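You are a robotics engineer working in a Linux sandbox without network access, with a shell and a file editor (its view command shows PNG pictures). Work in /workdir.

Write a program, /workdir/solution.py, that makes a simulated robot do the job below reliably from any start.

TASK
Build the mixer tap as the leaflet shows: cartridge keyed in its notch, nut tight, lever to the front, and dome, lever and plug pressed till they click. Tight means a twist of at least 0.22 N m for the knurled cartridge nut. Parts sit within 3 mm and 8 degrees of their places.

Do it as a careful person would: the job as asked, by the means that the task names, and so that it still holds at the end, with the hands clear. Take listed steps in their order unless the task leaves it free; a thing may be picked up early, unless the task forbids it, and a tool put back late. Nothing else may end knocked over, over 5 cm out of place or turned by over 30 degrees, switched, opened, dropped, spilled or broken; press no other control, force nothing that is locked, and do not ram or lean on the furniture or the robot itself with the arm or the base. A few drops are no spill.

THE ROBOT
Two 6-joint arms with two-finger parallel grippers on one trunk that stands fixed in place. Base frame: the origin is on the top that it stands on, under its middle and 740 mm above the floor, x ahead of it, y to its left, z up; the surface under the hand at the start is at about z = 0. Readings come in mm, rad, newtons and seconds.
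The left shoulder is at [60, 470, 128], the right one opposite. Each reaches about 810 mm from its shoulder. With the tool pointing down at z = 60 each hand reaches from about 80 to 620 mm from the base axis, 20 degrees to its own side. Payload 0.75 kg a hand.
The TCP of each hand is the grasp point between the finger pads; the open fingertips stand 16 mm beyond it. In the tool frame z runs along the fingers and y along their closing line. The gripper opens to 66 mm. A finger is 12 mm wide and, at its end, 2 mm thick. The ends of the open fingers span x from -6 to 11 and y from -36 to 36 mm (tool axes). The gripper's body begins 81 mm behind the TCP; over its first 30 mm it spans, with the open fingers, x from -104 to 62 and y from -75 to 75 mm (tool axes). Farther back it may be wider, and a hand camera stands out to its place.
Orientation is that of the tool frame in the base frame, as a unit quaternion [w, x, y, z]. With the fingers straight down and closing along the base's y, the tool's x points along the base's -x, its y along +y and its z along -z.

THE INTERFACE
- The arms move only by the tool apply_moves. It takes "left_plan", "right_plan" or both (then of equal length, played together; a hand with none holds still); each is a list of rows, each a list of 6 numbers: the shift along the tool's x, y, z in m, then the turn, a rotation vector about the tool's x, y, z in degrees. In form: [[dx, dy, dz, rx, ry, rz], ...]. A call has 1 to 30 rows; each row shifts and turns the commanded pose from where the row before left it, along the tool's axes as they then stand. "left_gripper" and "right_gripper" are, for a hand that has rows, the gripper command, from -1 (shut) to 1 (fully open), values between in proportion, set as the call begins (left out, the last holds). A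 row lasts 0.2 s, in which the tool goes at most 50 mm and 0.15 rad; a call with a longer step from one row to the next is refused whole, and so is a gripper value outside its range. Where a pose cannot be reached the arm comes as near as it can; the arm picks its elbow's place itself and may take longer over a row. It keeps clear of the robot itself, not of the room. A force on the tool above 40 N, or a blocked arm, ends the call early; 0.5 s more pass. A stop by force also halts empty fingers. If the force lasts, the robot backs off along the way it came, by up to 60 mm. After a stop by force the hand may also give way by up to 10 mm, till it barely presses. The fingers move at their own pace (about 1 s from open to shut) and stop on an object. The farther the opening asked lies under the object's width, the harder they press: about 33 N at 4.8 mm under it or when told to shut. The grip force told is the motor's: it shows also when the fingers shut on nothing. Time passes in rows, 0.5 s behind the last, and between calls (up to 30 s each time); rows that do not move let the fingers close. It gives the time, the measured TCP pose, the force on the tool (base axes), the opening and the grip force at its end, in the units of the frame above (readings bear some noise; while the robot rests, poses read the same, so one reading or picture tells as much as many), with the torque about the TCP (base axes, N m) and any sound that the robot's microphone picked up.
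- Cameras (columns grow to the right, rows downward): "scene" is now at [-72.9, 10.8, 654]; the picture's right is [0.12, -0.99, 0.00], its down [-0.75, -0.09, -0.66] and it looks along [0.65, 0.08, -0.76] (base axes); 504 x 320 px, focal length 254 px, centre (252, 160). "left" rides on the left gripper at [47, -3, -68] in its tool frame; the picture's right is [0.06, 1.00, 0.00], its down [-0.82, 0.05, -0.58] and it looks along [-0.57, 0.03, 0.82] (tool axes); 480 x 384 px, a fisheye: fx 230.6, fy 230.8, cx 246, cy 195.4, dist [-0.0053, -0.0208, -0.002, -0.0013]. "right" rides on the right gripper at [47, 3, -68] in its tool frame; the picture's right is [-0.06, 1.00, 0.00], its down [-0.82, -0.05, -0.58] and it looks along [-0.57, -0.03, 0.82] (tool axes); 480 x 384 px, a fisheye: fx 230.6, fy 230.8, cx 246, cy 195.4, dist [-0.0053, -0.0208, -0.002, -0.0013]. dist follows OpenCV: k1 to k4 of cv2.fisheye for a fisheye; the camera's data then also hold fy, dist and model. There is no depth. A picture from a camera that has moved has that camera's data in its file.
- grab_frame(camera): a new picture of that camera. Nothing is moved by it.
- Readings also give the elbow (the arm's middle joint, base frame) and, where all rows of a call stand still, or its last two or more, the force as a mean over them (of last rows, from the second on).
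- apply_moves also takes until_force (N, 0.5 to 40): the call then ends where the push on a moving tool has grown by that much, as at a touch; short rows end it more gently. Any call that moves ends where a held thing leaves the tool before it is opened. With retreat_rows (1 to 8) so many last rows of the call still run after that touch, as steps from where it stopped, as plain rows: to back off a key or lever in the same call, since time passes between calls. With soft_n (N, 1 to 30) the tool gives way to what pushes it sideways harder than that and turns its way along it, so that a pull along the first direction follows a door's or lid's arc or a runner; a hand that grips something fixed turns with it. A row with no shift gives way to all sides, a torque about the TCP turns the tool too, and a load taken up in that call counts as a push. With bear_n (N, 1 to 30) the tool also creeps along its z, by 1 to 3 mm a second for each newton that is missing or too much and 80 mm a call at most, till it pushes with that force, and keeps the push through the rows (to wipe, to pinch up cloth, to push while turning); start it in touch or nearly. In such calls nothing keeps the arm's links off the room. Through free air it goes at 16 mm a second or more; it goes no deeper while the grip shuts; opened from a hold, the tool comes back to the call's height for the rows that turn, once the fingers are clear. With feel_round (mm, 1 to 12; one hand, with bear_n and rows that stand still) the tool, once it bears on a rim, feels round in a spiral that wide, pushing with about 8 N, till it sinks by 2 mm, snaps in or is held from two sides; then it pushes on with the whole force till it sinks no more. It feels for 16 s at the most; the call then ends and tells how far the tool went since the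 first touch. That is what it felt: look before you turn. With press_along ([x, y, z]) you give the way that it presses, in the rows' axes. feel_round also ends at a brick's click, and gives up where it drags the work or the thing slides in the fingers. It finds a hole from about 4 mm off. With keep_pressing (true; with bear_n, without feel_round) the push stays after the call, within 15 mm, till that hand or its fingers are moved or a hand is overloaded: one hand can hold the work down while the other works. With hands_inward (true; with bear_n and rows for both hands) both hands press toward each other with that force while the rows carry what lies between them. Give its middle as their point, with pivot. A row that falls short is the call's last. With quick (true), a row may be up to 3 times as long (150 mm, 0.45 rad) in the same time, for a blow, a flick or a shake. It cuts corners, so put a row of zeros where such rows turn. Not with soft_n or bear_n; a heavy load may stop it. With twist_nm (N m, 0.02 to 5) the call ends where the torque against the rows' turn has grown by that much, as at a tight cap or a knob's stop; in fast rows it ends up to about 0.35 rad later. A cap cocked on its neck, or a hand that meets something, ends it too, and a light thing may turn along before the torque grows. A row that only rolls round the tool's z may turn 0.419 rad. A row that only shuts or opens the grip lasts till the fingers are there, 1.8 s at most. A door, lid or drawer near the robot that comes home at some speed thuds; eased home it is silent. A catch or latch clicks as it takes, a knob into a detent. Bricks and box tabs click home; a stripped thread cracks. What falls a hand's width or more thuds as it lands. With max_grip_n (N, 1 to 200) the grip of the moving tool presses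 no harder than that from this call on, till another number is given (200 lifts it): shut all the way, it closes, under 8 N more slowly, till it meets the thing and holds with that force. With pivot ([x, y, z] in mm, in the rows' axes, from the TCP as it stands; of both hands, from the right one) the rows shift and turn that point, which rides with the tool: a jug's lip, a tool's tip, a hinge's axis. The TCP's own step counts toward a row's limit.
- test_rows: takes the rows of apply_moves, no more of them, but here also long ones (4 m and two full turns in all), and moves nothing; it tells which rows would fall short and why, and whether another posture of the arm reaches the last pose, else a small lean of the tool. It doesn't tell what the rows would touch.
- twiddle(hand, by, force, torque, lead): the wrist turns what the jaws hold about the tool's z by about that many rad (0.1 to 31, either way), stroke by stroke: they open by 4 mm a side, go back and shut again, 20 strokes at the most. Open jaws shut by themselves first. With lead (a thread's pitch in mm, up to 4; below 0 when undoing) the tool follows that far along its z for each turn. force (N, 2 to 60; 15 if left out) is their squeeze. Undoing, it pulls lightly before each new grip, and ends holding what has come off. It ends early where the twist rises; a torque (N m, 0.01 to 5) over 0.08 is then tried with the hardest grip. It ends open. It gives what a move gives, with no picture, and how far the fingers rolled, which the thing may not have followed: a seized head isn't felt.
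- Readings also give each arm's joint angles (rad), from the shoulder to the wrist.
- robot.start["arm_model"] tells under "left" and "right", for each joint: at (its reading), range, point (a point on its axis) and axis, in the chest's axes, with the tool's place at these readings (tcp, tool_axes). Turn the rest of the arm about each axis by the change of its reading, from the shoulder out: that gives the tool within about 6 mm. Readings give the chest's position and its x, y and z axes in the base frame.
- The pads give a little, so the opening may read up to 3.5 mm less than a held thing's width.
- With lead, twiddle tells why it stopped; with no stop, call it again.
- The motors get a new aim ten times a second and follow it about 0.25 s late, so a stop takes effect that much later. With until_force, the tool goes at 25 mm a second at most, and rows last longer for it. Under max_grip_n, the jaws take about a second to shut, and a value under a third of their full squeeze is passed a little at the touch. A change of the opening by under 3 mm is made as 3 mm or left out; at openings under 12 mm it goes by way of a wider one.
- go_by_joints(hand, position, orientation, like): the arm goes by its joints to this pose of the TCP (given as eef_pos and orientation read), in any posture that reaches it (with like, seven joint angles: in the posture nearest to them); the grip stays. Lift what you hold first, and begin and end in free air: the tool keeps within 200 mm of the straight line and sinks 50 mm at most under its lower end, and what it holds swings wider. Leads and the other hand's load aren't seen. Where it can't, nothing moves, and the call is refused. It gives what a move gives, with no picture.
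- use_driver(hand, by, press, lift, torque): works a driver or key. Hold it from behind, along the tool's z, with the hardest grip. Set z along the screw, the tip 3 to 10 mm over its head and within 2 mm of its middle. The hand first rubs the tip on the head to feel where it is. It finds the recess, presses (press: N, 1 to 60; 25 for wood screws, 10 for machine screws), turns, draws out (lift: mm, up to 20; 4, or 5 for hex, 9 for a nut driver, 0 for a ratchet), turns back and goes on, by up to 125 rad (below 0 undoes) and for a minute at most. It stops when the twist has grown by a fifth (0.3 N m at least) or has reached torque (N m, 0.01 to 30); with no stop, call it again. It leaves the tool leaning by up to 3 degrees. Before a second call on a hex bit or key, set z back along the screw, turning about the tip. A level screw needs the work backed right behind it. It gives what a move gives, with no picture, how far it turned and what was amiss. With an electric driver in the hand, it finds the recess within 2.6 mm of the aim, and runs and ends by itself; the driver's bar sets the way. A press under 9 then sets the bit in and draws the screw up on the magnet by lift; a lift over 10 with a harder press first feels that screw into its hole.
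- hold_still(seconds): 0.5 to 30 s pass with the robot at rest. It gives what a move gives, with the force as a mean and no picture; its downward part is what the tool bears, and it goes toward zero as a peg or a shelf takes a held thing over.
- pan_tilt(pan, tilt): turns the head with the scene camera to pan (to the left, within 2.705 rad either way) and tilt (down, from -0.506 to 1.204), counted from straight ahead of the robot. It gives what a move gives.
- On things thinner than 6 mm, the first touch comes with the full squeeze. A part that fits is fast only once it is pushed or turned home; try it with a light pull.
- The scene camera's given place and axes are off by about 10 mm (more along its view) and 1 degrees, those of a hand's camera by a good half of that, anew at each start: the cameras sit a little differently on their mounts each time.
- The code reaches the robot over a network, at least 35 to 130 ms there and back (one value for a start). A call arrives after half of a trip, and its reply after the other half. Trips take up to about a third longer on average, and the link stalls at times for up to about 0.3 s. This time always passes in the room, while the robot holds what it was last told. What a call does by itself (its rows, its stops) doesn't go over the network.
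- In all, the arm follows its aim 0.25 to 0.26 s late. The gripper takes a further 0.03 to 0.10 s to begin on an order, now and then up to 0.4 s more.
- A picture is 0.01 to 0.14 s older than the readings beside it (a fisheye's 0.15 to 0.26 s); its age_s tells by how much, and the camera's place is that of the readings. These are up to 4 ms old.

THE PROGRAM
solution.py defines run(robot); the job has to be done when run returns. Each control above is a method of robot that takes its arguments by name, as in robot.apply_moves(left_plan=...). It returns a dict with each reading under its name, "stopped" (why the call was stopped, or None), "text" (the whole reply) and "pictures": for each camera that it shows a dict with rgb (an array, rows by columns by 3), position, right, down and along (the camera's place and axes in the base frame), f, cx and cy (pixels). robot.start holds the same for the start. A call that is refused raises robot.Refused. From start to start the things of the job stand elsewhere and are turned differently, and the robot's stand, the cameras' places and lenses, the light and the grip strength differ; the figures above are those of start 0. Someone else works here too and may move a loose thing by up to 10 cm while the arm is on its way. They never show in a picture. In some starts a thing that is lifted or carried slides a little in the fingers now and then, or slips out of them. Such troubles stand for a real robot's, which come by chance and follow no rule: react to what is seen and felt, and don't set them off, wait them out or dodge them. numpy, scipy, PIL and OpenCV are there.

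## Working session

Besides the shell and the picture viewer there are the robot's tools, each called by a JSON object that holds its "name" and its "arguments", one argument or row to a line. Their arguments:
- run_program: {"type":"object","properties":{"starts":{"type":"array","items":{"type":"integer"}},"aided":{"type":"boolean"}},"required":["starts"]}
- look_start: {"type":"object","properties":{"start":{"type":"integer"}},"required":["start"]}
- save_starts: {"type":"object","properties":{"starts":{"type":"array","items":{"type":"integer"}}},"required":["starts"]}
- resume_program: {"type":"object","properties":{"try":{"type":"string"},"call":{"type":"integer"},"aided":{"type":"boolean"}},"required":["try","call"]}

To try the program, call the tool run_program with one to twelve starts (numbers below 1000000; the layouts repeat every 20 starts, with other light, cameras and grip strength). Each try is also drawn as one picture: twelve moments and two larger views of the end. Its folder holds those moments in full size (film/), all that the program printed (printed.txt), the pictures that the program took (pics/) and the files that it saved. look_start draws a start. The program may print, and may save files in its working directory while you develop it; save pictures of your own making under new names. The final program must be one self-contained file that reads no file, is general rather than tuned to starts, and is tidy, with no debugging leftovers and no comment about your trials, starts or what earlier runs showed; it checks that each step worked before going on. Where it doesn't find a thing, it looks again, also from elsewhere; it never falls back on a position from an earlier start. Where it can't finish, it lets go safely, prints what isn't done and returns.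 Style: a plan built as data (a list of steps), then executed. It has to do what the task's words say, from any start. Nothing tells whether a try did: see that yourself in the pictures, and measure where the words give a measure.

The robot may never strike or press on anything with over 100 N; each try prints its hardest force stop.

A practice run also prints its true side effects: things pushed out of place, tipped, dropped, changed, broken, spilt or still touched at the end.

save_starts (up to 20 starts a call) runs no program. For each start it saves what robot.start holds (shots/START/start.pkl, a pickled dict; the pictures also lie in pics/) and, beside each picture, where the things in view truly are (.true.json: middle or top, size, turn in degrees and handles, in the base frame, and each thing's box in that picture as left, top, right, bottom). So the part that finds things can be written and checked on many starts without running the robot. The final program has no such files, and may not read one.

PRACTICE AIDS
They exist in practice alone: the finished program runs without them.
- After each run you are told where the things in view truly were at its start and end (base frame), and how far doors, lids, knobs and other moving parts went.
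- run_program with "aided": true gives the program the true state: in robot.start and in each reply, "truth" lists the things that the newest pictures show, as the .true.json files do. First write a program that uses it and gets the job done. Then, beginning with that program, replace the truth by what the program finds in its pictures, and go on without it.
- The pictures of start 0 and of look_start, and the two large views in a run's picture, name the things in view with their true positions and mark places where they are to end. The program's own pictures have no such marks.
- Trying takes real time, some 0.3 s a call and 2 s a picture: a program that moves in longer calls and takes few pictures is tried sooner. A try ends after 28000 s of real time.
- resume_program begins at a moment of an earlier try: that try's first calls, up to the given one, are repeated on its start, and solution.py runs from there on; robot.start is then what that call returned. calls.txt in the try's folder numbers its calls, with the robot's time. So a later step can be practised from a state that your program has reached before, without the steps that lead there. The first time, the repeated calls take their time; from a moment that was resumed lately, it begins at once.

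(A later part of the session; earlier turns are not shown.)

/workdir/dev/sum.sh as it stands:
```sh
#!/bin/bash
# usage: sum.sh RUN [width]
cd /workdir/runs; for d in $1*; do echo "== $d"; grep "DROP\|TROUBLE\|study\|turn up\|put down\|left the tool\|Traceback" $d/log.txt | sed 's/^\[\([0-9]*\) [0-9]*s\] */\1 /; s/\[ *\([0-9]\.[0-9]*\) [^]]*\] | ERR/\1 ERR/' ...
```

{"name": "run_program", "arguments": {
  "starts": [61,62,63,64,65,66,67,68],
  "aided": true
}}

```text
start 61: the program ran to its end; ended at 1120 s after 777 calls; force stops 0; side effects: none; picture: runs/046_start61/film.png
truly, at the start (base frame, mm): black base ring middle [245.0, 145.0, 26.0], turned -90.0 degrees; white slide ring middle [245.0, 240.0, 23.0], turned -90.0 degrees; white slide ring middle [330.0, 200.0, 23.0], turned -90.0 degrees; swivel spout middle [420.0, 187.0, 60.0], turned 90.0 degrees; blue tap cartridge middle [244.0, -116.0, 47.0], turned -55.0 degrees; knurled cartridge nut middle [227.0, -204.0, 22.0], turned 39.0 degrees; chrome dome middle [330.0, -125.0, 35.0], turned -90.0 degrees; tap lever middle [420.0, -93.0, 37.0], turned 0.0 degrees; red lever plug middle [330.0, -215.0, 19.0], turned -90.0 degrees; tap body middle [275.0, 10.0, 68.0], turned -90.0 degrees; tap parts board middle [330.0, 10.0, 28.0], turned -90.0 degrees; mixer tap leaflet middle [602.0, 69.0, 133.0], turned -93.0 degrees; folded blue t-shirt middle [391.0, -447.0, 29.0], turned -89.0 degrees; folded blue t-shirt middle [397.0, -443.0, 9.0], turned -91.0 degrees; blue work t-shirt middle [378.0, 479.0, 54.0], its own corners (two of the hem, then the upper outer ends) [[467.0, 450.0, 2.0], [418.0, 468.0, 1.0], [481.0, 540.0, 16.0], [451.0, 522.0, 5.0]], the middle of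 its top edge [348.0, 484.0, 98.0], 10% lying open
truly, at the end (base frame, mm): black base ring middle [275.0, 10.0, 30.0], turned -93.0 degrees; white slide ring middle [275.0, 10.0, 95.0], turned -100.0 degrees; white slide ring middle [276.0, 11.0, 39.0], turned -113.0 degrees; swivel spout middle [207.0, 29.0, 84.0], turned 165.0 degrees; chrome dome middle [275.0, 10.0, 122.0], turned -81.0 degrees; tap lever middle [238.0, 10.0, 167.0], turned -89.0 degrees; red lever plug middle [245.0, -73.0, 19.0], turned -33.0 degrees; blue work t-shirt middle [378.0, 479.0, 54.0], its own corners (two of the hem, then the upper outer ends) [[467.0, 450.0, 2.0], [418.0, 468.0, 1.0], [481.0, 540.0, 16.0], [451.0, 522.0, 5.0]], the middle of its top edge [348.0, 484.0, 98.0], 10% lying open; folded blue t-shirt middle [391.0, -447.0, 29.0], turned -89.0 degrees; folded blue t-shirt middle [397.0, -443.0, 9.0], turned -91.0 degrees; tap body middle [275.0, 10.0, 68.0], turned -90.0 degrees; tap parts board middle [330.0, 10.0, 28.0], turned -90.0 degrees
spout: a pose is out of reach
lever: dropped on purpose
plug: dropped on purpose
plug: the plug has slipped out of the hand
plug: the plug is not in the hand as it should be
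plug: the plug is not in the hand as it should be
Stopped: the plug could not be fitted. Not done: plug, pointing the spout

start 62: the program ran to its end; ended at 897 s after 637 calls; force stops 0; side effects: none; picture: runs/046_start62/film.png
truly, at the start (base frame, mm): black base ring middle [245.0, 145.0, 26.0], turned -90.0 degrees; white slide ring middle [245.0, 240.0, 23.0], turned -90.0 degrees; white slide ring middle [330.0, 200.0, 23.0], turned -90.0 degrees; swivel spout middle [420.0, 187.0, 60.0], turned 90.0 degrees; blue tap cartridge middle [244.0, -116.0, 47.0], turned -55.0 degrees; knurled cartridge nut middle [266.0, -216.0, 22.0], turned 103.0 degrees; chrome dome middle [330.0, -125.0, 35.0], turned -90.0 degrees; tap lever middle [420.0, -93.0, 37.0], turned 0.0 degrees; red lever plug middle [330.0, -215.0, 19.0], turned -90.0 degrees; tap body middle [275.0, 10.0, 68.0], turned -90.0 degrees; tap parts board middle [330.0, 10.0, 28.0], turned -90.0 degrees; mixer tap leaflet middle [638.0, 112.0, 133.0], turned -89.0 degrees; folded blue t-shirt middle [391.0, -447.0, 29.0], turned -89.0 degrees; folded blue t-shirt middle [397.0, -443.0, 9.0], turned -91.0 degrees; blue work t-shirt middle [378.0, 479.0, 54.0], its own corners (two of the hem, then the upper outer ends) [[467.0, 449.0, 2.0], [418.0, 468.0, 1.0], [481.0, 540.0, 16.0], [451.0, 522.0, 5.0]], the middle of its top edge [349.0, 484.0, 98.0], 10% lying open
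truly, at the end (base frame, mm): black base ring middle [274.0, 10.0, 30.0], turned -96.0 degrees; white slide ring middle [276.0, 10.0, 95.0], turned -91.0 degrees; white slide ring middle [275.0, 11.0, 39.0], turned -76.0 degrees; swivel spout middle [274.0, -61.0, 84.0], turned -90.0 degrees; chrome dome middle [275.0, 10.0, 122.0], turned -81.0 degrees; tap lever middle [237.0, 9.0, 167.0], turned -87.0 degrees; red lever plug middle [274.0, 10.0, 173.0], turned -128.0 degrees; blue work t-shirt middle [378.0, 479.0, 54.0], its own corners (two of the hem, then the upper outer ends) [[467.0, 449.0, 2.0], [418.0, 468.0, 1.0], [481.0, 540.0, 16.0], [451.0, 522.0, 5.0]], the middle of its top edge [349.0, 484.0, 98.0], 10% lying open; folded blue t-shirt middle [391.0, -447.0, 29.0], turned -89.0 degrees; folded blue t-shirt middle [397.0, -443.0, 9.0], turned -91.0 degrees; tap body middle [275.0, 10.0, 68.0], turned -90.0 degrees; tap parts board middle [330.0, 10.0, 28.0], turned -90.0 degrees
lever: dropped on purpose
plug: dropped on purpose

start 63: the program ran to its end; ended at 980 s after 672 calls; force stops 0; side effects: none; picture: runs/046_start63/film.png
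truly, at the start (base frame, mm): black base ring middle [245.0, 145.0, 26.0], turned -90.0 degrees; white slide ring middle [245.0, 240.0, 23.0], turned -90.0 degrees; white slide ring middle [330.0, 200.0, 23.0], turned -90.0 degrees; swivel spout middle [420.0, 187.0, 60.0], turned 90.0 degrees; blue tap cartridge middle [244.0, -116.0, 47.0], turned -55.0 degrees; knurled cartridge nut middle [245.0, -210.0, 22.0], turned -90.0 degrees; chrome dome middle [318.0, -103.0, 35.0], turned -108.0 degrees; tap lever middle [420.0, -93.0, 37.0], turned 0.0 degrees; red lever plug middle [330.0, -215.0, 19.0], turned -90.0 degrees; tap body middle [275.0, 10.0, 68.0], turned -90.0 degrees; tap parts board middle [330.0, 10.0, 28.0], turned -90.0 degrees; mixer tap leaflet middle [642.0, 113.0, 133.0], turned -90.0 degrees; folded blue t-shirt middle [391.0, -447.0, 29.0], turned -89.0 degrees; folded blue t-shirt middle [397.0, -443.0, 9.0], turned -91.0 degrees; blue work t-shirt middle [378.0, 479.0, 54.0], its own corners (two of the hem, then the upper outer ends) [[467.0, 449.0, 2.0], [418.0, 468.0, 1.0], [481.0, 540.0, 16.0], [451.0, 522.0, 5.0]], the middle of its top edge [349.0, 484.0, 98.0], 10% lying open
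truly, at the end (base frame, mm): black base ring middle [274.0, 10.0, 30.0], turned -96.0 degrees; white slide ring middle [275.0, 10.0, 95.0], turned -89.0 degrees; white slide ring middle [275.0, 11.0, 39.0], turned -88.0 degrees; swivel spout middle [274.0, -61.0, 84.0], turned -90.0 degrees; chrome dome middle [274.0, 11.0, 122.0], turned -102.0 degrees; tap lever middle [245.0, -12.0, 167.0], turned -51.0 degrees; red lever plug middle [274.0, 11.0, 173.0], turned 63.0 degrees; blue work t-shirt middle [378.0, 479.0, 54.0], its own corners (two of the hem, then the upper outer ends) [[467.0, 449.0, 2.0], [418.0, 468.0, 1.0], [481.0, 540.0, 16.0], [451.0, 522.0, 5.0]], the middle of its top edge [349.0, 484.0, 98.0], 10% lying open; folded blue t-shirt middle [391.0, -447.0, 29.0], turned -89.0 degrees; folded blue t-shirt middle [397.0, -443.0, 9.0], turned -91.0 degrees; tap body middle [274.0, 11.0, 68.0], turned -90.0 degrees; tap parts board middle [330.0, 10.0, 28.0], turned -90.0 degrees
spout: a pose is out of reach
lever: dropped on purpose
plug: dropped on purpose
Stopped: a pose is out of reach. Not done: pointing the spout

start 64: the program ran to its end; ended at 1246 s after 805 calls; force stops 0; side effects: none; picture: runs/046_start64/film.png
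truly, at the start (base frame, mm): black base ring middle [245.0, 95.0, 26.0], turned -90.0 degrees; white slide ring middle [245.0, 190.0, 23.0], turned -90.0 degrees; white slide ring middle [330.0, 150.0, 23.0], turned -90.0 degrees; swivel spout middle [420.0, 137.0, 60.0], turned 90.0 degrees; blue tap cartridge middle [233.0, -144.0, 47.0], turned -167.0 degrees; knurled cartridge nut middle [245.0, -260.0, 22.0], turned -90.0 degrees; chrome dome middle [320.0, -158.0, 35.0], turned -52.0 degrees; tap lever middle [420.0, -143.0, 37.0], turned 0.0 degrees; red lever plug middle [335.0, -246.0, 19.0], turned 59.0 degrees; tap body middle [275.0, -40.0, 68.0], turned -90.0 degrees; tap parts board middle [330.0, -40.0, 28.0], turned -90.0 degrees; folded blue t-shirt middle [391.0, -497.0, 29.0], turned -89.0 degrees; mixer tap leaflet middle [640.0, -5.0, 133.0], turned -88.0 degrees; folded blue t-shirt middle [397.0, -493.0, 9.0], turned -91.0 degrees; blue work t-shirt middle [378.0, 429.0, 54.0], its own corners (two of the hem, then the upper outer ends) [[467.0, 400.0, 2.0], [418.0, 418.0, 1.0], [481.0, 490.0, 16.0], [451.0, 472.0, 5.0]], the middle of its top edge [348.0, 434.0, 98.0], 10% lying open
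truly, at the end (base frame, mm): black base ring middle [275.0, -39.0, 30.0], turned -99.0 degrees; white slide ring middle [275.0, -40.0, 95.0], turned -101.0 degrees; white slide ring middle [275.0, -39.0, 39.0], turned -114.0 degrees; swivel spout middle [206.0, -20.0, 84.0], turned 165.0 degrees; chrome dome middle [275.0, -39.0, 122.0], turned -38.0 degrees; tap lever middle [237.0, -39.0, 167.0], turned -90.0 degrees; red lever plug middle [193.0, -440.0, 9.0], turned -1.0 degrees; blue work t-shirt middle [378.0, 429.0, 54.0], its own corners (two of the hem, then the upper outer ends) [[467.0, 400.0, 2.0], [418.0, 418.0, 1.0], [481.0, 490.0, 16.0], [451.0, 472.0, 5.0]], the middle of its top edge [348.0, 434.0, 98.0], 10% lying open; folded blue t-shirt middle [391.0, -497.0, 29.0], turned -89.0 degrees; folded blue t-shirt middle [397.0, -493.0, 9.0], turned -91.0 degrees; tap body middle [275.0, -39.0, 68.0], turned -90.0 degrees; tap parts board middle [330.0, -40.0, 28.0], turned -90.0 degrees
lever: dropped on purpose
plug: dropped on purpose
plug: the plug is not in the hand as it should be
plug: the plug is not in the hand as it should be
plug: a pose is out of reach
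Stopped: the plug could not be fitted. Not done: plug, pointing the spout

start 65: the program ran to its end; ended at 921 s after 638 calls; force stops 0; side effects: none; picture: runs/046_start65/film.png
truly, at the start (base frame, mm): black base ring middle [245.0, 145.0, 26.0], turned -90.0 degrees; white slide ring middle [245.0, 240.0, 23.0], turned -90.0 degrees; white slide ring middle [330.0, 200.0, 23.0], turned -90.0 degrees; swivel spout middle [420.0, 187.0, 60.0], turned 90.0 degrees; blue tap cartridge middle [244.0, -116.0, 47.0], turned -55.0 degrees; knurled cartridge nut middle [245.0, -210.0, 22.0], turned -90.0 degrees; chrome dome middle [324.0, -143.0, 35.0], turned -7.0 degrees; tap lever middle [420.0, -93.0, 37.0], turned 0.0 degrees; red lever plug middle [330.0, -215.0, 19.0], turned -90.0 degrees; tap body middle [275.0, 10.0, 68.0], turned -90.0 degrees; tap parts board middle [330.0, 10.0, 28.0], turned -90.0 degrees; mixer tap leaflet middle [641.0, 40.0, 133.0], turned -84.0 degrees; folded blue t-shirt middle [391.0, -447.0, 29.0], turned -89.0 degrees; folded blue t-shirt middle [397.0, -443.0, 9.0], turned -91.0 degrees; blue work t-shirt middle [378.0, 479.0, 54.0], its own corners (two of the hem, then the upper outer ends) [[467.0, 449.0, 2.0], [418.0, 468.0, 1.0], [481.0, 540.0, 16.0], [451.0, 522.0, 5.0]], the middle of its top edge [349.0, 484.0, 98.0], 10% lying open
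truly, at the end (base frame, mm): black base ring middle [274.0, 11.0, 30.0], turned -98.0 degrees; white slide ring middle [275.0, 10.0, 95.0], turned -75.0 degrees; white slide ring middle [274.0, 11.0, 39.0], turned -98.0 degrees; swivel spout middle [274.0, -61.0, 84.0], turned -91.0 degrees; chrome dome middle [275.0, 10.0, 122.0], turned 4.0 degrees; tap lever middle [237.0, 11.0, 167.0], turned -91.0 degrees; red lever plug middle [274.0, 10.0, 173.0], turned -171.0 degrees; blue work t-shirt middle [378.0, 479.0, 54.0], its own corners (two of the hem, then the upper outer ends) [[467.0, 449.0, 2.0], [418.0, 468.0, 1.0], [481.0, 540.0, 16.0], [451.0, 522.0, 5.0]], the middle of its top edge [349.0, 484.0, 98.0], 10% lying open; folded blue t-shirt middle [391.0, -447.0, 29.0], turned -89.0 degrees; folded blue t-shirt middle [397.0, -443.0, 9.0], turned -91.0 degrees; tap body middle [275.0, 10.0, 68.0], turned -90.0 degrees; tap parts board middle [330.0, 10.0, 28.0], turned -90.0 degrees
lever: dropped on purpose
plug: dropped on purpose

start 66: the program ran to its end; ended at 1477 s after 907 calls; force stops 0; side effects: none; picture: runs/046_start66/film.png
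truly, at the start (base frame, mm): black base ring middle [245.0, 145.0, 26.0], turned -90.0 degrees; white slide ring middle [245.0, 240.0, 23.0], turned -90.0 degrees; white slide ring middle [330.0, 200.0, 23.0], turned -90.0 degrees; swivel spout middle [425.0, 219.0, 52.0], turned -103.0 degrees; blue tap cartridge middle [244.0, -116.0, 47.0], turned -55.0 degrees; knurled cartridge nut middle [252.0, -218.0, 22.0], turned -166.0 degrees; chrome dome middle [330.0, -125.0, 35.0], turned -90.0 degrees; tap lever middle [420.0, -93.0, 38.0], turned 0.0 degrees; red lever plug middle [330.0, -215.0, 19.0], turned -90.0 degrees; tap body middle [275.0, 10.0, 68.0], turned -90.0 degrees; tap parts board middle [330.0, 10.0, 28.0], turned -90.0 degrees; mixer tap leaflet middle [615.0, -27.0, 133.0], turned -92.0 degrees; folded blue t-shirt middle [391.0, -447.0, 29.0], turned -89.0 degrees; folded blue t-shirt middle [397.0, -443.0, 9.0], turned -91.0 degrees; blue work t-shirt middle [378.0, 479.0, 54.0], its own corners (two of the hem, then the upper outer ends) [[467.0, 449.0, 2.0], [418.0, 468.0, 1.0], [481.0, 540.0, 16.0], [451.0, 522.0, 5.0]], the middle of its top edge [349.0, 484.0, 98.0], 10% lying open
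truly, at the end (base frame, mm): black base ring middle [275.0, 11.0, 30.0], turned -91.0 degrees; white slide ring middle [275.0, 10.0, 95.0], turned -93.0 degrees; white slide ring middle [275.0, 11.0, 39.0], turned -121.0 degrees; swivel spout middle [274.0, -61.0, 84.0], turned -90.0 degrees; chrome dome middle [275.0, 11.0, 122.0], turned -81.0 degrees; tap lever middle [237.0, 11.0, 167.0], turned -89.0 degrees; red lever plug middle [274.0, 11.0, 173.0], turned 102.0 degrees; blue work t-shirt middle [378.0, 479.0, 54.0], its own corners (two of the hem, then the upper outer ends) [[467.0, 449.0, 2.0], [418.0, 468.0, 1.0], [481.0, 540.0, 16.0], [451.0, 522.0, 5.0]], the middle of its top edge [349.0, 484.0, 98.0], 10% lying open; folded blue t-shirt middle [391.0, -447.0, 29.0], turned -89.0 degrees; folded blue t-shirt middle [397.0, -443.0, 9.0], turned -91.0 degrees; tap body middle [275.0, 11.0, 68.0], turned -90.0 degrees; tap parts board middle [330.0, 10.0, 28.0], turned -90.0 degrees
lever: dropped on purpose
plug: dropped on purpose

start 67: the program ran to its end; ended at 935 s after 653 calls; force stops 0; side effects: none; picture: runs/046_start67/film.png
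truly, at the start (base frame, mm): black base ring middle [245.0, 95.0, 26.0], turned -90.0 degrees; white slide ring middle [245.0, 190.0, 23.0], turned -90.0 degrees; white slide ring middle [330.0, 150.0, 23.0], turned -90.0 degrees; swivel spout middle [420.0, 137.0, 60.0], turned 90.0 degrees; blue tap cartridge middle [244.0, -166.0, 47.0], turned -55.0 degrees; knurled cartridge nut middle [228.0, -249.0, 22.0], turned 44.0 degrees; chrome dome middle [330.0, -175.0, 35.0], turned -90.0 degrees; tap lever middle [420.0, -143.0, 37.0], turned 0.0 degrees; red lever plug middle [332.0, -238.0, 19.0], turned -143.0 degrees; tap body middle [275.0, -40.0, 68.0], turned -90.0 degrees; tap parts board middle [330.0, -40.0, 28.0], turned -90.0 degrees; mixer tap leaflet middle [578.0, 61.0, 133.0], turned -90.0 degrees; folded blue t-shirt middle [391.0, -497.0, 29.0], turned -89.0 degrees; folded blue t-shirt middle [397.0, -493.0, 9.0], turned -91.0 degrees; blue work t-shirt middle [378.0, 429.0, 54.0], its own corners (two of the hem, then the upper outer ends) [[467.0, 399.0, 2.0], [418.0, 418.0, 1.0], [481.0, 490.0, 16.0], [451.0, 472.0, 5.0]], the middle of its top edge [348.0, 434.0, 98.0], 10% lying open
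truly, at the end (base frame, mm): black base ring middle [275.0, -39.0, 30.0], turned -94.0 degrees; white slide ring middle [275.0, -40.0, 95.0], turned -80.0 degrees; white slide ring middle [275.0, -39.0, 39.0], turned -94.0 degrees; swivel spout middle [274.0, -111.0, 84.0], turned -90.0 degrees; chrome dome middle [275.0, -39.0, 122.0], turned -73.0 degrees; tap lever middle [237.0, -38.0, 167.0], turned -92.0 degrees; red lever plug middle [274.0, -39.0, 173.0], turned -157.0 degrees; blue work t-shirt middle [378.0, 429.0, 54.0], its own corners (two of the hem, then the upper outer ends) [[467.0, 399.0, 2.0], [418.0, 418.0, 1.0], [481.0, 490.0, 16.0], [451.0, 472.0, 5.0]], the middle of its top edge [348.0, 434.0, 98.0], 10% lying open; folded blue t-shirt middle [391.0, -497.0, 29.0], turned -89.0 degrees; folded blue t-shirt middle [397.0, -493.0, 9.0], turned -91.0 degrees; tap body middle [275.0, -39.0, 68.0], turned -90.0 degrees; tap parts board middle [330.0, -40.0, 28.0], turned -90.0 degrees; mixer tap leaflet middle [578.0, 61.0, 133.0], turned -90.0 degrees
white ring: the white ring is not in the hand as it should be
lever: dropped on purpose
plug: dropped on purpose

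start 68: the program ran to its end; ended at 1056 s after 703 calls; force stops 0; side effects: none; picture: runs/046_start68/film.png
truly, at the start (base frame, mm): black base ring middle [245.0, 145.0, 26.0], turned -90.0 degrees; white slide ring middle [245.0, 240.0, 23.0], turned -90.0 degrees; white slide ring middle [330.0, 200.0, 23.0], turned -90.0 degrees; swivel spout middle [420.0, 187.0, 60.0], turned 90.0 degrees; blue tap cartridge middle [244.0, -116.0, 47.0], turned -55.0 degrees; knurled cartridge nut middle [256.0, -194.0, 22.0], turned -73.0 degrees; chrome dome middle [330.0, -125.0, 35.0], turned -90.0 degrees; tap lever middle [420.0, -93.0, 37.0], turned 0.0 degrees; red lever plug middle [330.0, -215.0, 19.0], turned -90.0 degrees; tap body middle [275.0, 10.0, 68.0], turned -90.0 degrees; tap parts board middle [330.0, 10.0, 28.0], turned -90.0 degrees; mixer tap leaflet middle [582.0, 72.0, 133.0], turned -90.0 degrees; folded blue t-shirt middle [391.0, -447.0, 29.0], turned -89.0 degrees; folded blue t-shirt middle [397.0, -443.0, 9.0], turned -91.0 degrees; blue work t-shirt middle [378.0, 479.0, 54.0], its own corners (two of the hem, then the upper outer ends) [[467.0, 449.0, 2.0], [418.0, 468.0, 1.0], [481.0, 540.0, 16.0], [451.0, 522.0, 5.0]], the middle of its top edge [349.0, 484.0, 98.0], 10% lying open
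truly, at the end (base frame, mm): black base ring middle [275.0, 10.0, 30.0], turned -95.0 degrees; white slide ring middle [276.0, 9.0, 95.0], turned -91.0 degrees; white slide ring middle [275.0, 11.0, 39.0], turned -76.0 degrees; swivel spout middle [275.0, -61.0, 84.0], turned -90.0 degrees; chrome dome middle [275.0, 10.0, 122.0], turned -81.0 degrees; tap lever middle [238.0, 10.0, 167.0], turned -89.0 degrees; red lever plug middle [275.0, 11.0, 173.0], turned -109.0 degrees; blue work t-shirt middle [378.0, 479.0, 54.0], its own corners (two of the hem, then the upper outer ends) [[467.0, 449.0, 2.0], [418.0, 468.0, 1.0], [481.0, 540.0, 16.0], [451.0, 522.0, 5.0]], the middle of its top edge [349.0, 484.0, 98.0], 10% lying open; folded blue t-shirt middle [391.0, -447.0, 29.0], turned -89.0 degrees; folded blue t-shirt middle [397.0, -443.0, 9.0], turned -91.0 degrees; tap body middle [275.0, 10.0, 68.0], turned -90.0 degrees; tap parts board middle [330.0, 10.0, 28.0], turned -90.0 degrees
lever: dropped on purpose
plug: dropped on purpose
```

```bash
cd /workdir; bash dev/sum.sh 046 150 24; echo; awk '/CHECKPOINT swivel/{p=1} p' runs/046_start63/log.txt | cut -c1-170 | tr -s ' '
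```

```text
== 046_start61
132 TROUBLE spout a pose is out of reach
132 put down spout [157.4 205.72 21.78] tilt 20 lean 17
183 study spout 3 [152.05 214.11 44.74] tilt 20 0.65 ERR [ 0.6 0.6 -0.5] tilt 20 dyaw -0
442 DROP lever [ 69.12 -31.34 183.64]
443 TROUBLE lever dropped on purpose
488 study lever 3 [ 52.17 -23.56 43.59] tilt 29 0.7 ERR [-0.1 -0.3 -0.3] tilt 30 dyaw 0
488 turn up lever right cost 72 tilt 29 lean 33 room [1.61 1.73 5.21]
504 put down lever [ 90. -120. 12.] tilt 0 lean 5
520 study lever 3 [ 88.77 -121.1 23.8 ] tilt 1 0.67 ERR [-0.1 -0.2 0.3] tilt 0 dyaw 0
591 DROP plug [ 26.32 -112.77 193.9 ]
592 TROUBLE plug dropped on purpose
637 study plug 3 [-47.41 -95.91 19.07] tilt 3 0.71 ERR [0.6 0.1 0.1] tilt 0
649 >> apply_moves {} stopped in row 3 (right hand): the held thing left the tool; the commanded pose is now the measured one | stopped in row 3 (righ
649 TROUBLE plug the plug has slipped out of the hand
695 study plug 3 [-39.14 -89.55 19.2 ] tilt 2 0.72 ERR [-0.1 -0.5 0.2] tilt 0
706 TROUBLE plug the plug is not in the hand as it should be
753 study plug 3 [-33.96 -85.15 19.38] tilt 2 0.72 ERR [ 0. -0.1 0.4] tilt 0
768 TROUBLE plug the plug is not in the hand as it should be
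Stopped: the plug could not be fitted. Not done: plug, pointing the spout
== 046_start62
381 DROP lever [108.87 -51.08 183.7 ]
382 TROUBLE lever dropped on purpose
428 study lever 3 [107.34 -57.37 30.14] tilt 21 0.63 ERR [ 0.2 -0.6 0.2] tilt 22 dyaw -1
500 DROP plug [ 48.84 -197.89 193.9 ]
501 TROUBLE plug dropped on purpose
546 study plug 3 [ 108.74 -251.57 20.77] tilt 64 0.62 ERR [ 0.7 -0.6 -0.2] tilt 65
546 turn up plug right cost 59 tilt 64 lean 29 room [15.08 inf 0.67]
561 put down plug [ 90.52 -239.31 14.68] tilt 7 lean 28
576 study plug 3 [ 90.13 -239.46 18.97] tilt 1 0.77 ERR [ 0.1 -0.5 -0. ] tilt 0
== 046_start63
122 TROUBLE spout a pose is out of reach
122 put down spout [157.4 205.72 21.78] tilt 20 lean 16
173 study spout 3 [151.17 204.39 45.69] tilt 21 0.69 ERR [0.1 0.6 0.1] tilt 20 dyaw -0
450 DROP lever [ 48.64 -23.36 183.84]
451 TROUBLE lever dropped on purpose
496 study lever 3 [ 50.88 -21.03 35.27] tilt 4 0.63 ERR [-2.9 32.2 -0.2] tilt 0 dyaw -51
570 DROP plug [ 11.97 -51.37 193.9 ]
571 TROUBLE plug dropped on purpose
617 study plug 3 [ 209.82 -166.19 7.92] tilt 1 0.75 ERR [-0.2 -0.2 0.9] tilt 0
Stopped: a pose is out of reach. Not done: pointing the spout
== 046_start64
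376 DROP lever [ 91.63 -42.65 182.44]
377 TROUBLE lever dropped on purpose
422 study lever 3 [ 86.62 -36.42 24.5 ] tilt 2 0.66 ERR [-0.1 0.3 1.3] tilt 0 dyaw 0
472 DROP plug [ 21.89 -77.9 193.9 ]
473 TROUBLE plug dropped on purpose
518 study plug 3 [ -5.94 5.67 156.57] tilt 37 [ 0.28 110.17 0.28 50.32 0.24 49.78 0.23 7.25 0.23 79.95] TRUE unseen
562 study plug 3 [ -81.54 -400.24 9.48] tilt 92 0.58 ERR [ 0.5 -0.2 0.5] tilt 90
562 turn up plug right cost 167 tilt 92 lean 18 room [9.67 inf 4.18]
586 TROUBLE plug the plug is not in the hand as it should be
672 study plug 3 [ -81.59 -400.28 9.37] tilt 91 0.6 ERR [ 0.4 -0.3 0.4] tilt 90
672 turn up plug right cost 172 tilt 91 lean 15 room [5.08 inf 5.78]
696 TROUBLE plug the plug is not in the hand as it should be
780 study plug 3 [ -81.68 -400.32 9.16] tilt 90 0.59 ERR [ 0.3 -0.3 0.2] tilt 90
780 turn up plug right cost 179 tilt 90 lean 1 room [3.4 inf 8.08]
797 TROUBLE plug a pose is out of reach
Stopped: the plug could not be fitted. Not done: plug, pointing the spout
== 046_start65
367 DROP lever [ 92.15 -43.17 183.69]
368 TROUBLE lever dropped on purpose
414 study lever 3 [ 92.99 -43.17 23.82] tilt 1 0.66 ERR [ 0.2 0.3 -0.1] tilt 0 dyaw 1
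471 DROP plug [ 24.03 -99.21 193.9 ]
472 TROUBLE plug dropped on purpose
520 study plug 3 [ 46.64 -113.86 18.72] tilt 179 0.68 ERR [ 0.6 0.1 -0.3] tilt 180
520 turn up plug right cost 236 tilt 179 lean 55 room [12. inf 0.63]
536 put down plug [ 36.75 -148.14 22.29] tilt 90 lean 36
551 study plug 3 [ 30.08 -150.74 21.03] tilt 90 0.68 ERR [ 0.1 -0.7 0. ] tilt 90
551 turn up plug right cost 79 tilt 90 lean 45 room [40.74 inf 1.14]
566 put down plug [ 30.78 -209.62 14.19] tilt 7 lean 38
581 study plug 3 [ 30.93 -210.2 19.16] tilt 1 0.76 ERR [-0.1 -0.2 0.2] tilt 0
== 046_start66
410 DROP lever [ 8.17 -4.12 183.53]
411 TROUBLE lever dropped on purpose
459 study lever 3 [ 6.29 -6.41 129.17] tilt 45 0.3 ERR [-23.7 106.2 78.5] tilt 85 dyaw 142
499 study lever 3 [ -29.92 -124.2 32.73] tilt 85 0.54 ERR [ 0.2 -0.7 -0.6] tilt 85 dyaw 34
499 turn up lever right cost 110 tilt 85 lean 15 room [15.71 0.24 5.54]
518 put down lever [ -19.65 -155.97 32.8 ] tilt 90 lean 16
534 study lever 3 [ -27.45 -155.85 33.1 ] tilt 89 0.58 ERR [ 0.2 -0.9 -0.1] tilt 89 dyaw 83
534 turn up lever right cost 106 tilt 89 lean 15 room [30.29 0.24 9.1 ]
550 put down lever [ -19.65 -155.97 32.8 ] tilt 90 lean 15
566 study lever 3 [ -30.95 -152.71 33.19] tilt 89 0.58 ERR [ 0.4 -1. 0.3] tilt 89 dyaw 87
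566 turn up lever right cost 105 tilt 89 lean 15 room [28.92 0.24 9.76]
582 put down lever [ -19.65 -155.97 32.8 ] tilt 90 lean 16
599 study lever 3 [ -31.63 -153.57 33.12] tilt 89 0.57 ERR [ 0.1 -1.1 0.1] tilt 90 dyaw 87
599 turn up lever right cost 105 tilt 89 lean 15 room [29.62 0.24 9.84]
614 put down lever [ -19.65 -155.97 32.8 ] tilt 90 lean 17
629 study lever 3 [ -27.37 -155.17 32.99] tilt 89 0.56 ERR [ 0.3 0.6 -4.1] tilt 89 dyaw 85
629 turn up lever left cost 100 tilt 89 lean 46 room [9.73 0.81 1.49]
646 put down lever [ -1.45 -149.31 14.78] tilt 8 lean 34
665 study lever 3 [ -0.61 -147.09 24.16] tilt 2 0.6 ERR [-0. -0.6 0.3] tilt 0 dyaw 1
731 DROP plug [ 38.12 -160.87 193.9 ]
732 TROUBLE plug dropped on purpose
780 study plug 3 [ 71.21 -190.08 19.4 ] tilt 176 0.69 ERR [ 0.2 -0.1 0.4] tilt 180
780 turn up plug right cost 233 tilt 176 lean 41 room [35.67 inf 0.94]
796 put down plug [ 36.98 -209.56 21.56] tilt 93 lean 46
== 046_start67
169 TROUBLE white ring the white ring is not in the hand as it should be
212 study white ring 3 [-0.68 -0.24 94.62] tilt 6 0.59 ERR [ 0.3 -1.2 -0.4] tilt 1
393 DROP lever [119.91 -56.3 182.43]
394 TROUBLE lever dropped on purpose
439 study lever 3 [ 86.79 -35.94 24.08] tilt 2 0.63 ERR [ 0.7 0.5 -0.8] tilt 0 dyaw 1
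510 DROP plug [ 11. -37.89 193.9 ]
511 TROUBLE plug dropped on purpose
557 study plug 3 [155.35 -9.02 21.36] tilt 90 0.71 ERR [ 0.4 -1. 0.4] tilt 90
557 turn up plug left cost 92 tilt 90 lean 25 room [11.13 inf 0.71]
574 put down plug [ -30.72 -149.51 12.88] tilt 7 lean 61
592 study plug 3 [ -34.96 -147.55 19.09] tilt 1 0.74 ERR [ 0. -0.5 0.1] tilt 0
== 046_start68
375 DROP lever [ 28.75 -12.86 183.8 ]
376 TROUBLE lever dropped on purpose
421 study lever 3 [ 103.26 -100.2 25.24] tilt 173 0.51 ERR [ 0.3 -0.2 -1.2] tilt 173 dyaw -180
421 turn up lever right cost 256 tilt 173 lean 42 room [4.54 2.88 7.08]
438 put down lever [ 11.94 -209.76 36.43] tilt 92 lean 48
453 study lever 3 [ -2.75 -207.33 32.6 ] tilt 88 0.54 ERR [-1.5 -1.1 -2.2] tilt 88 dyaw -78
453 turn up lever right cost 103 tilt 88 lean 13 room [31.34 0.24 10.2 ]
470 put down lever [ -19.65 -215.97 32.8 ] tilt 90 lean 29
484 study lever 3 [ -21.66 -212.5 33.07] tilt 89 0.59 ERR [ 0.2 -0.2 1.1] tilt 88 dyaw -80
484 turn up lever right cost 108 tilt 89 lean 15 room [42.77 0.24 7.9 ]
499 put down lever [ -4.49 -178.66 21.51] tilt 23 lean 60
514 study lever 3 [ -9.22 -183. 24.16] tilt 1 0.61 ERR [ 0. -0.6 -0.2] tilt 0 dyaw 1
563 DROP plug [ 8.68 -33.31 193.9 ]
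564 TROUBLE plug dropped on purpose
612 study plug 3 [ 27.71 -167.57 20.94] tilt 65 0.68 ERR [ 0.7 0.4 -0.1] tilt 65
612 turn up plug right cost 59 tilt 65 lean 50 room [39.32 inf 0.62]
627 put down plug [ 30. -150. 12.] tilt 0 lean 17
642 study plug 3 [ 30.64 -150.48 19.09] tilt 1 0.77 ERR [-0.4 -0.5 0.1] tilt 0

[647 936s] CHECKPOINT swivel call 647
[647 936s] swivel spout right 15 165.5021623977054 270.0
[648 938s] route right [-118.87 31.84 159. ] room 11 top 201
[651 944s] look 174 turn spout (110, 0.76) [-0.05 -0.17 -0.15 -0.1 0.09 -0.02]
[651 944s] turn spout 166.7 72 0.65 0.64 | ERR [ 0.4 -0.2 0.5] tilt 1 dyaw -0
[656 956s] swept [-2.96 -4.1 -0.65] 23.4 [ 0.28 0.04 -1.17 -0.32 0.25 0.04]
[659 959s] look 175 turn spout (115, 0.86) [-0.03 -0.32 0.03 0.01 -0.01 0.01]
[659 959s] turn spout -90.3 69 0.65 0.63 | ERR [-0.5 -1. -0. ] tilt 1 dyaw -0
[659 959s] swivel lever left 15 180.52790645047457 180.0
[660 960s] route right [ -40. -330. 260.] room 92 top 260
[662 966s] route left [-72.75 0.64 240.56] room 59 top 261
[665 970s] look 176 turn lever (146, 0.7) [ 0.14 -0.15 0.12 0.16 0.15 0.05]
[665 970s] turn lever -140.3 66 0.68 0.66 | ERR [ 0.2 -0.7 -1.2] tilt 0 dyaw 1
[667 972s] route left [-40. 330. 260.] room 58 top 260
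[669 977s] route right [ -40. -330. 260.] room 131 top 262
```

```bash
cd /workdir; ls; wc -l src/*; ls runs | tail -30
```

```text
dev
old
pics
runs
shots
solution.py
src
start0
   123 src/a_geom.py
   203 src/b_view.py
   333 src/c_arm.py
    58 src/d_parts.py
   343 src/e_kinds.py
   347 src/f_job.py
   561 src/g_build.py
     7 src/head.txt
  1975 total
041_start42
041_start43
041_start44
041_start45
041_start46
041_start47
041_start48
041_start50
041_start51
042_start48
043_start45
044_start51
045_start49
045_start52
045_start53
045_start54
045_start55
045_start56
045_start57
045_start58
045_start59
045_start60
046_start61
046_start62
046_start63
046_start64
046_start65
046_start66
046_start67
046_start68
```

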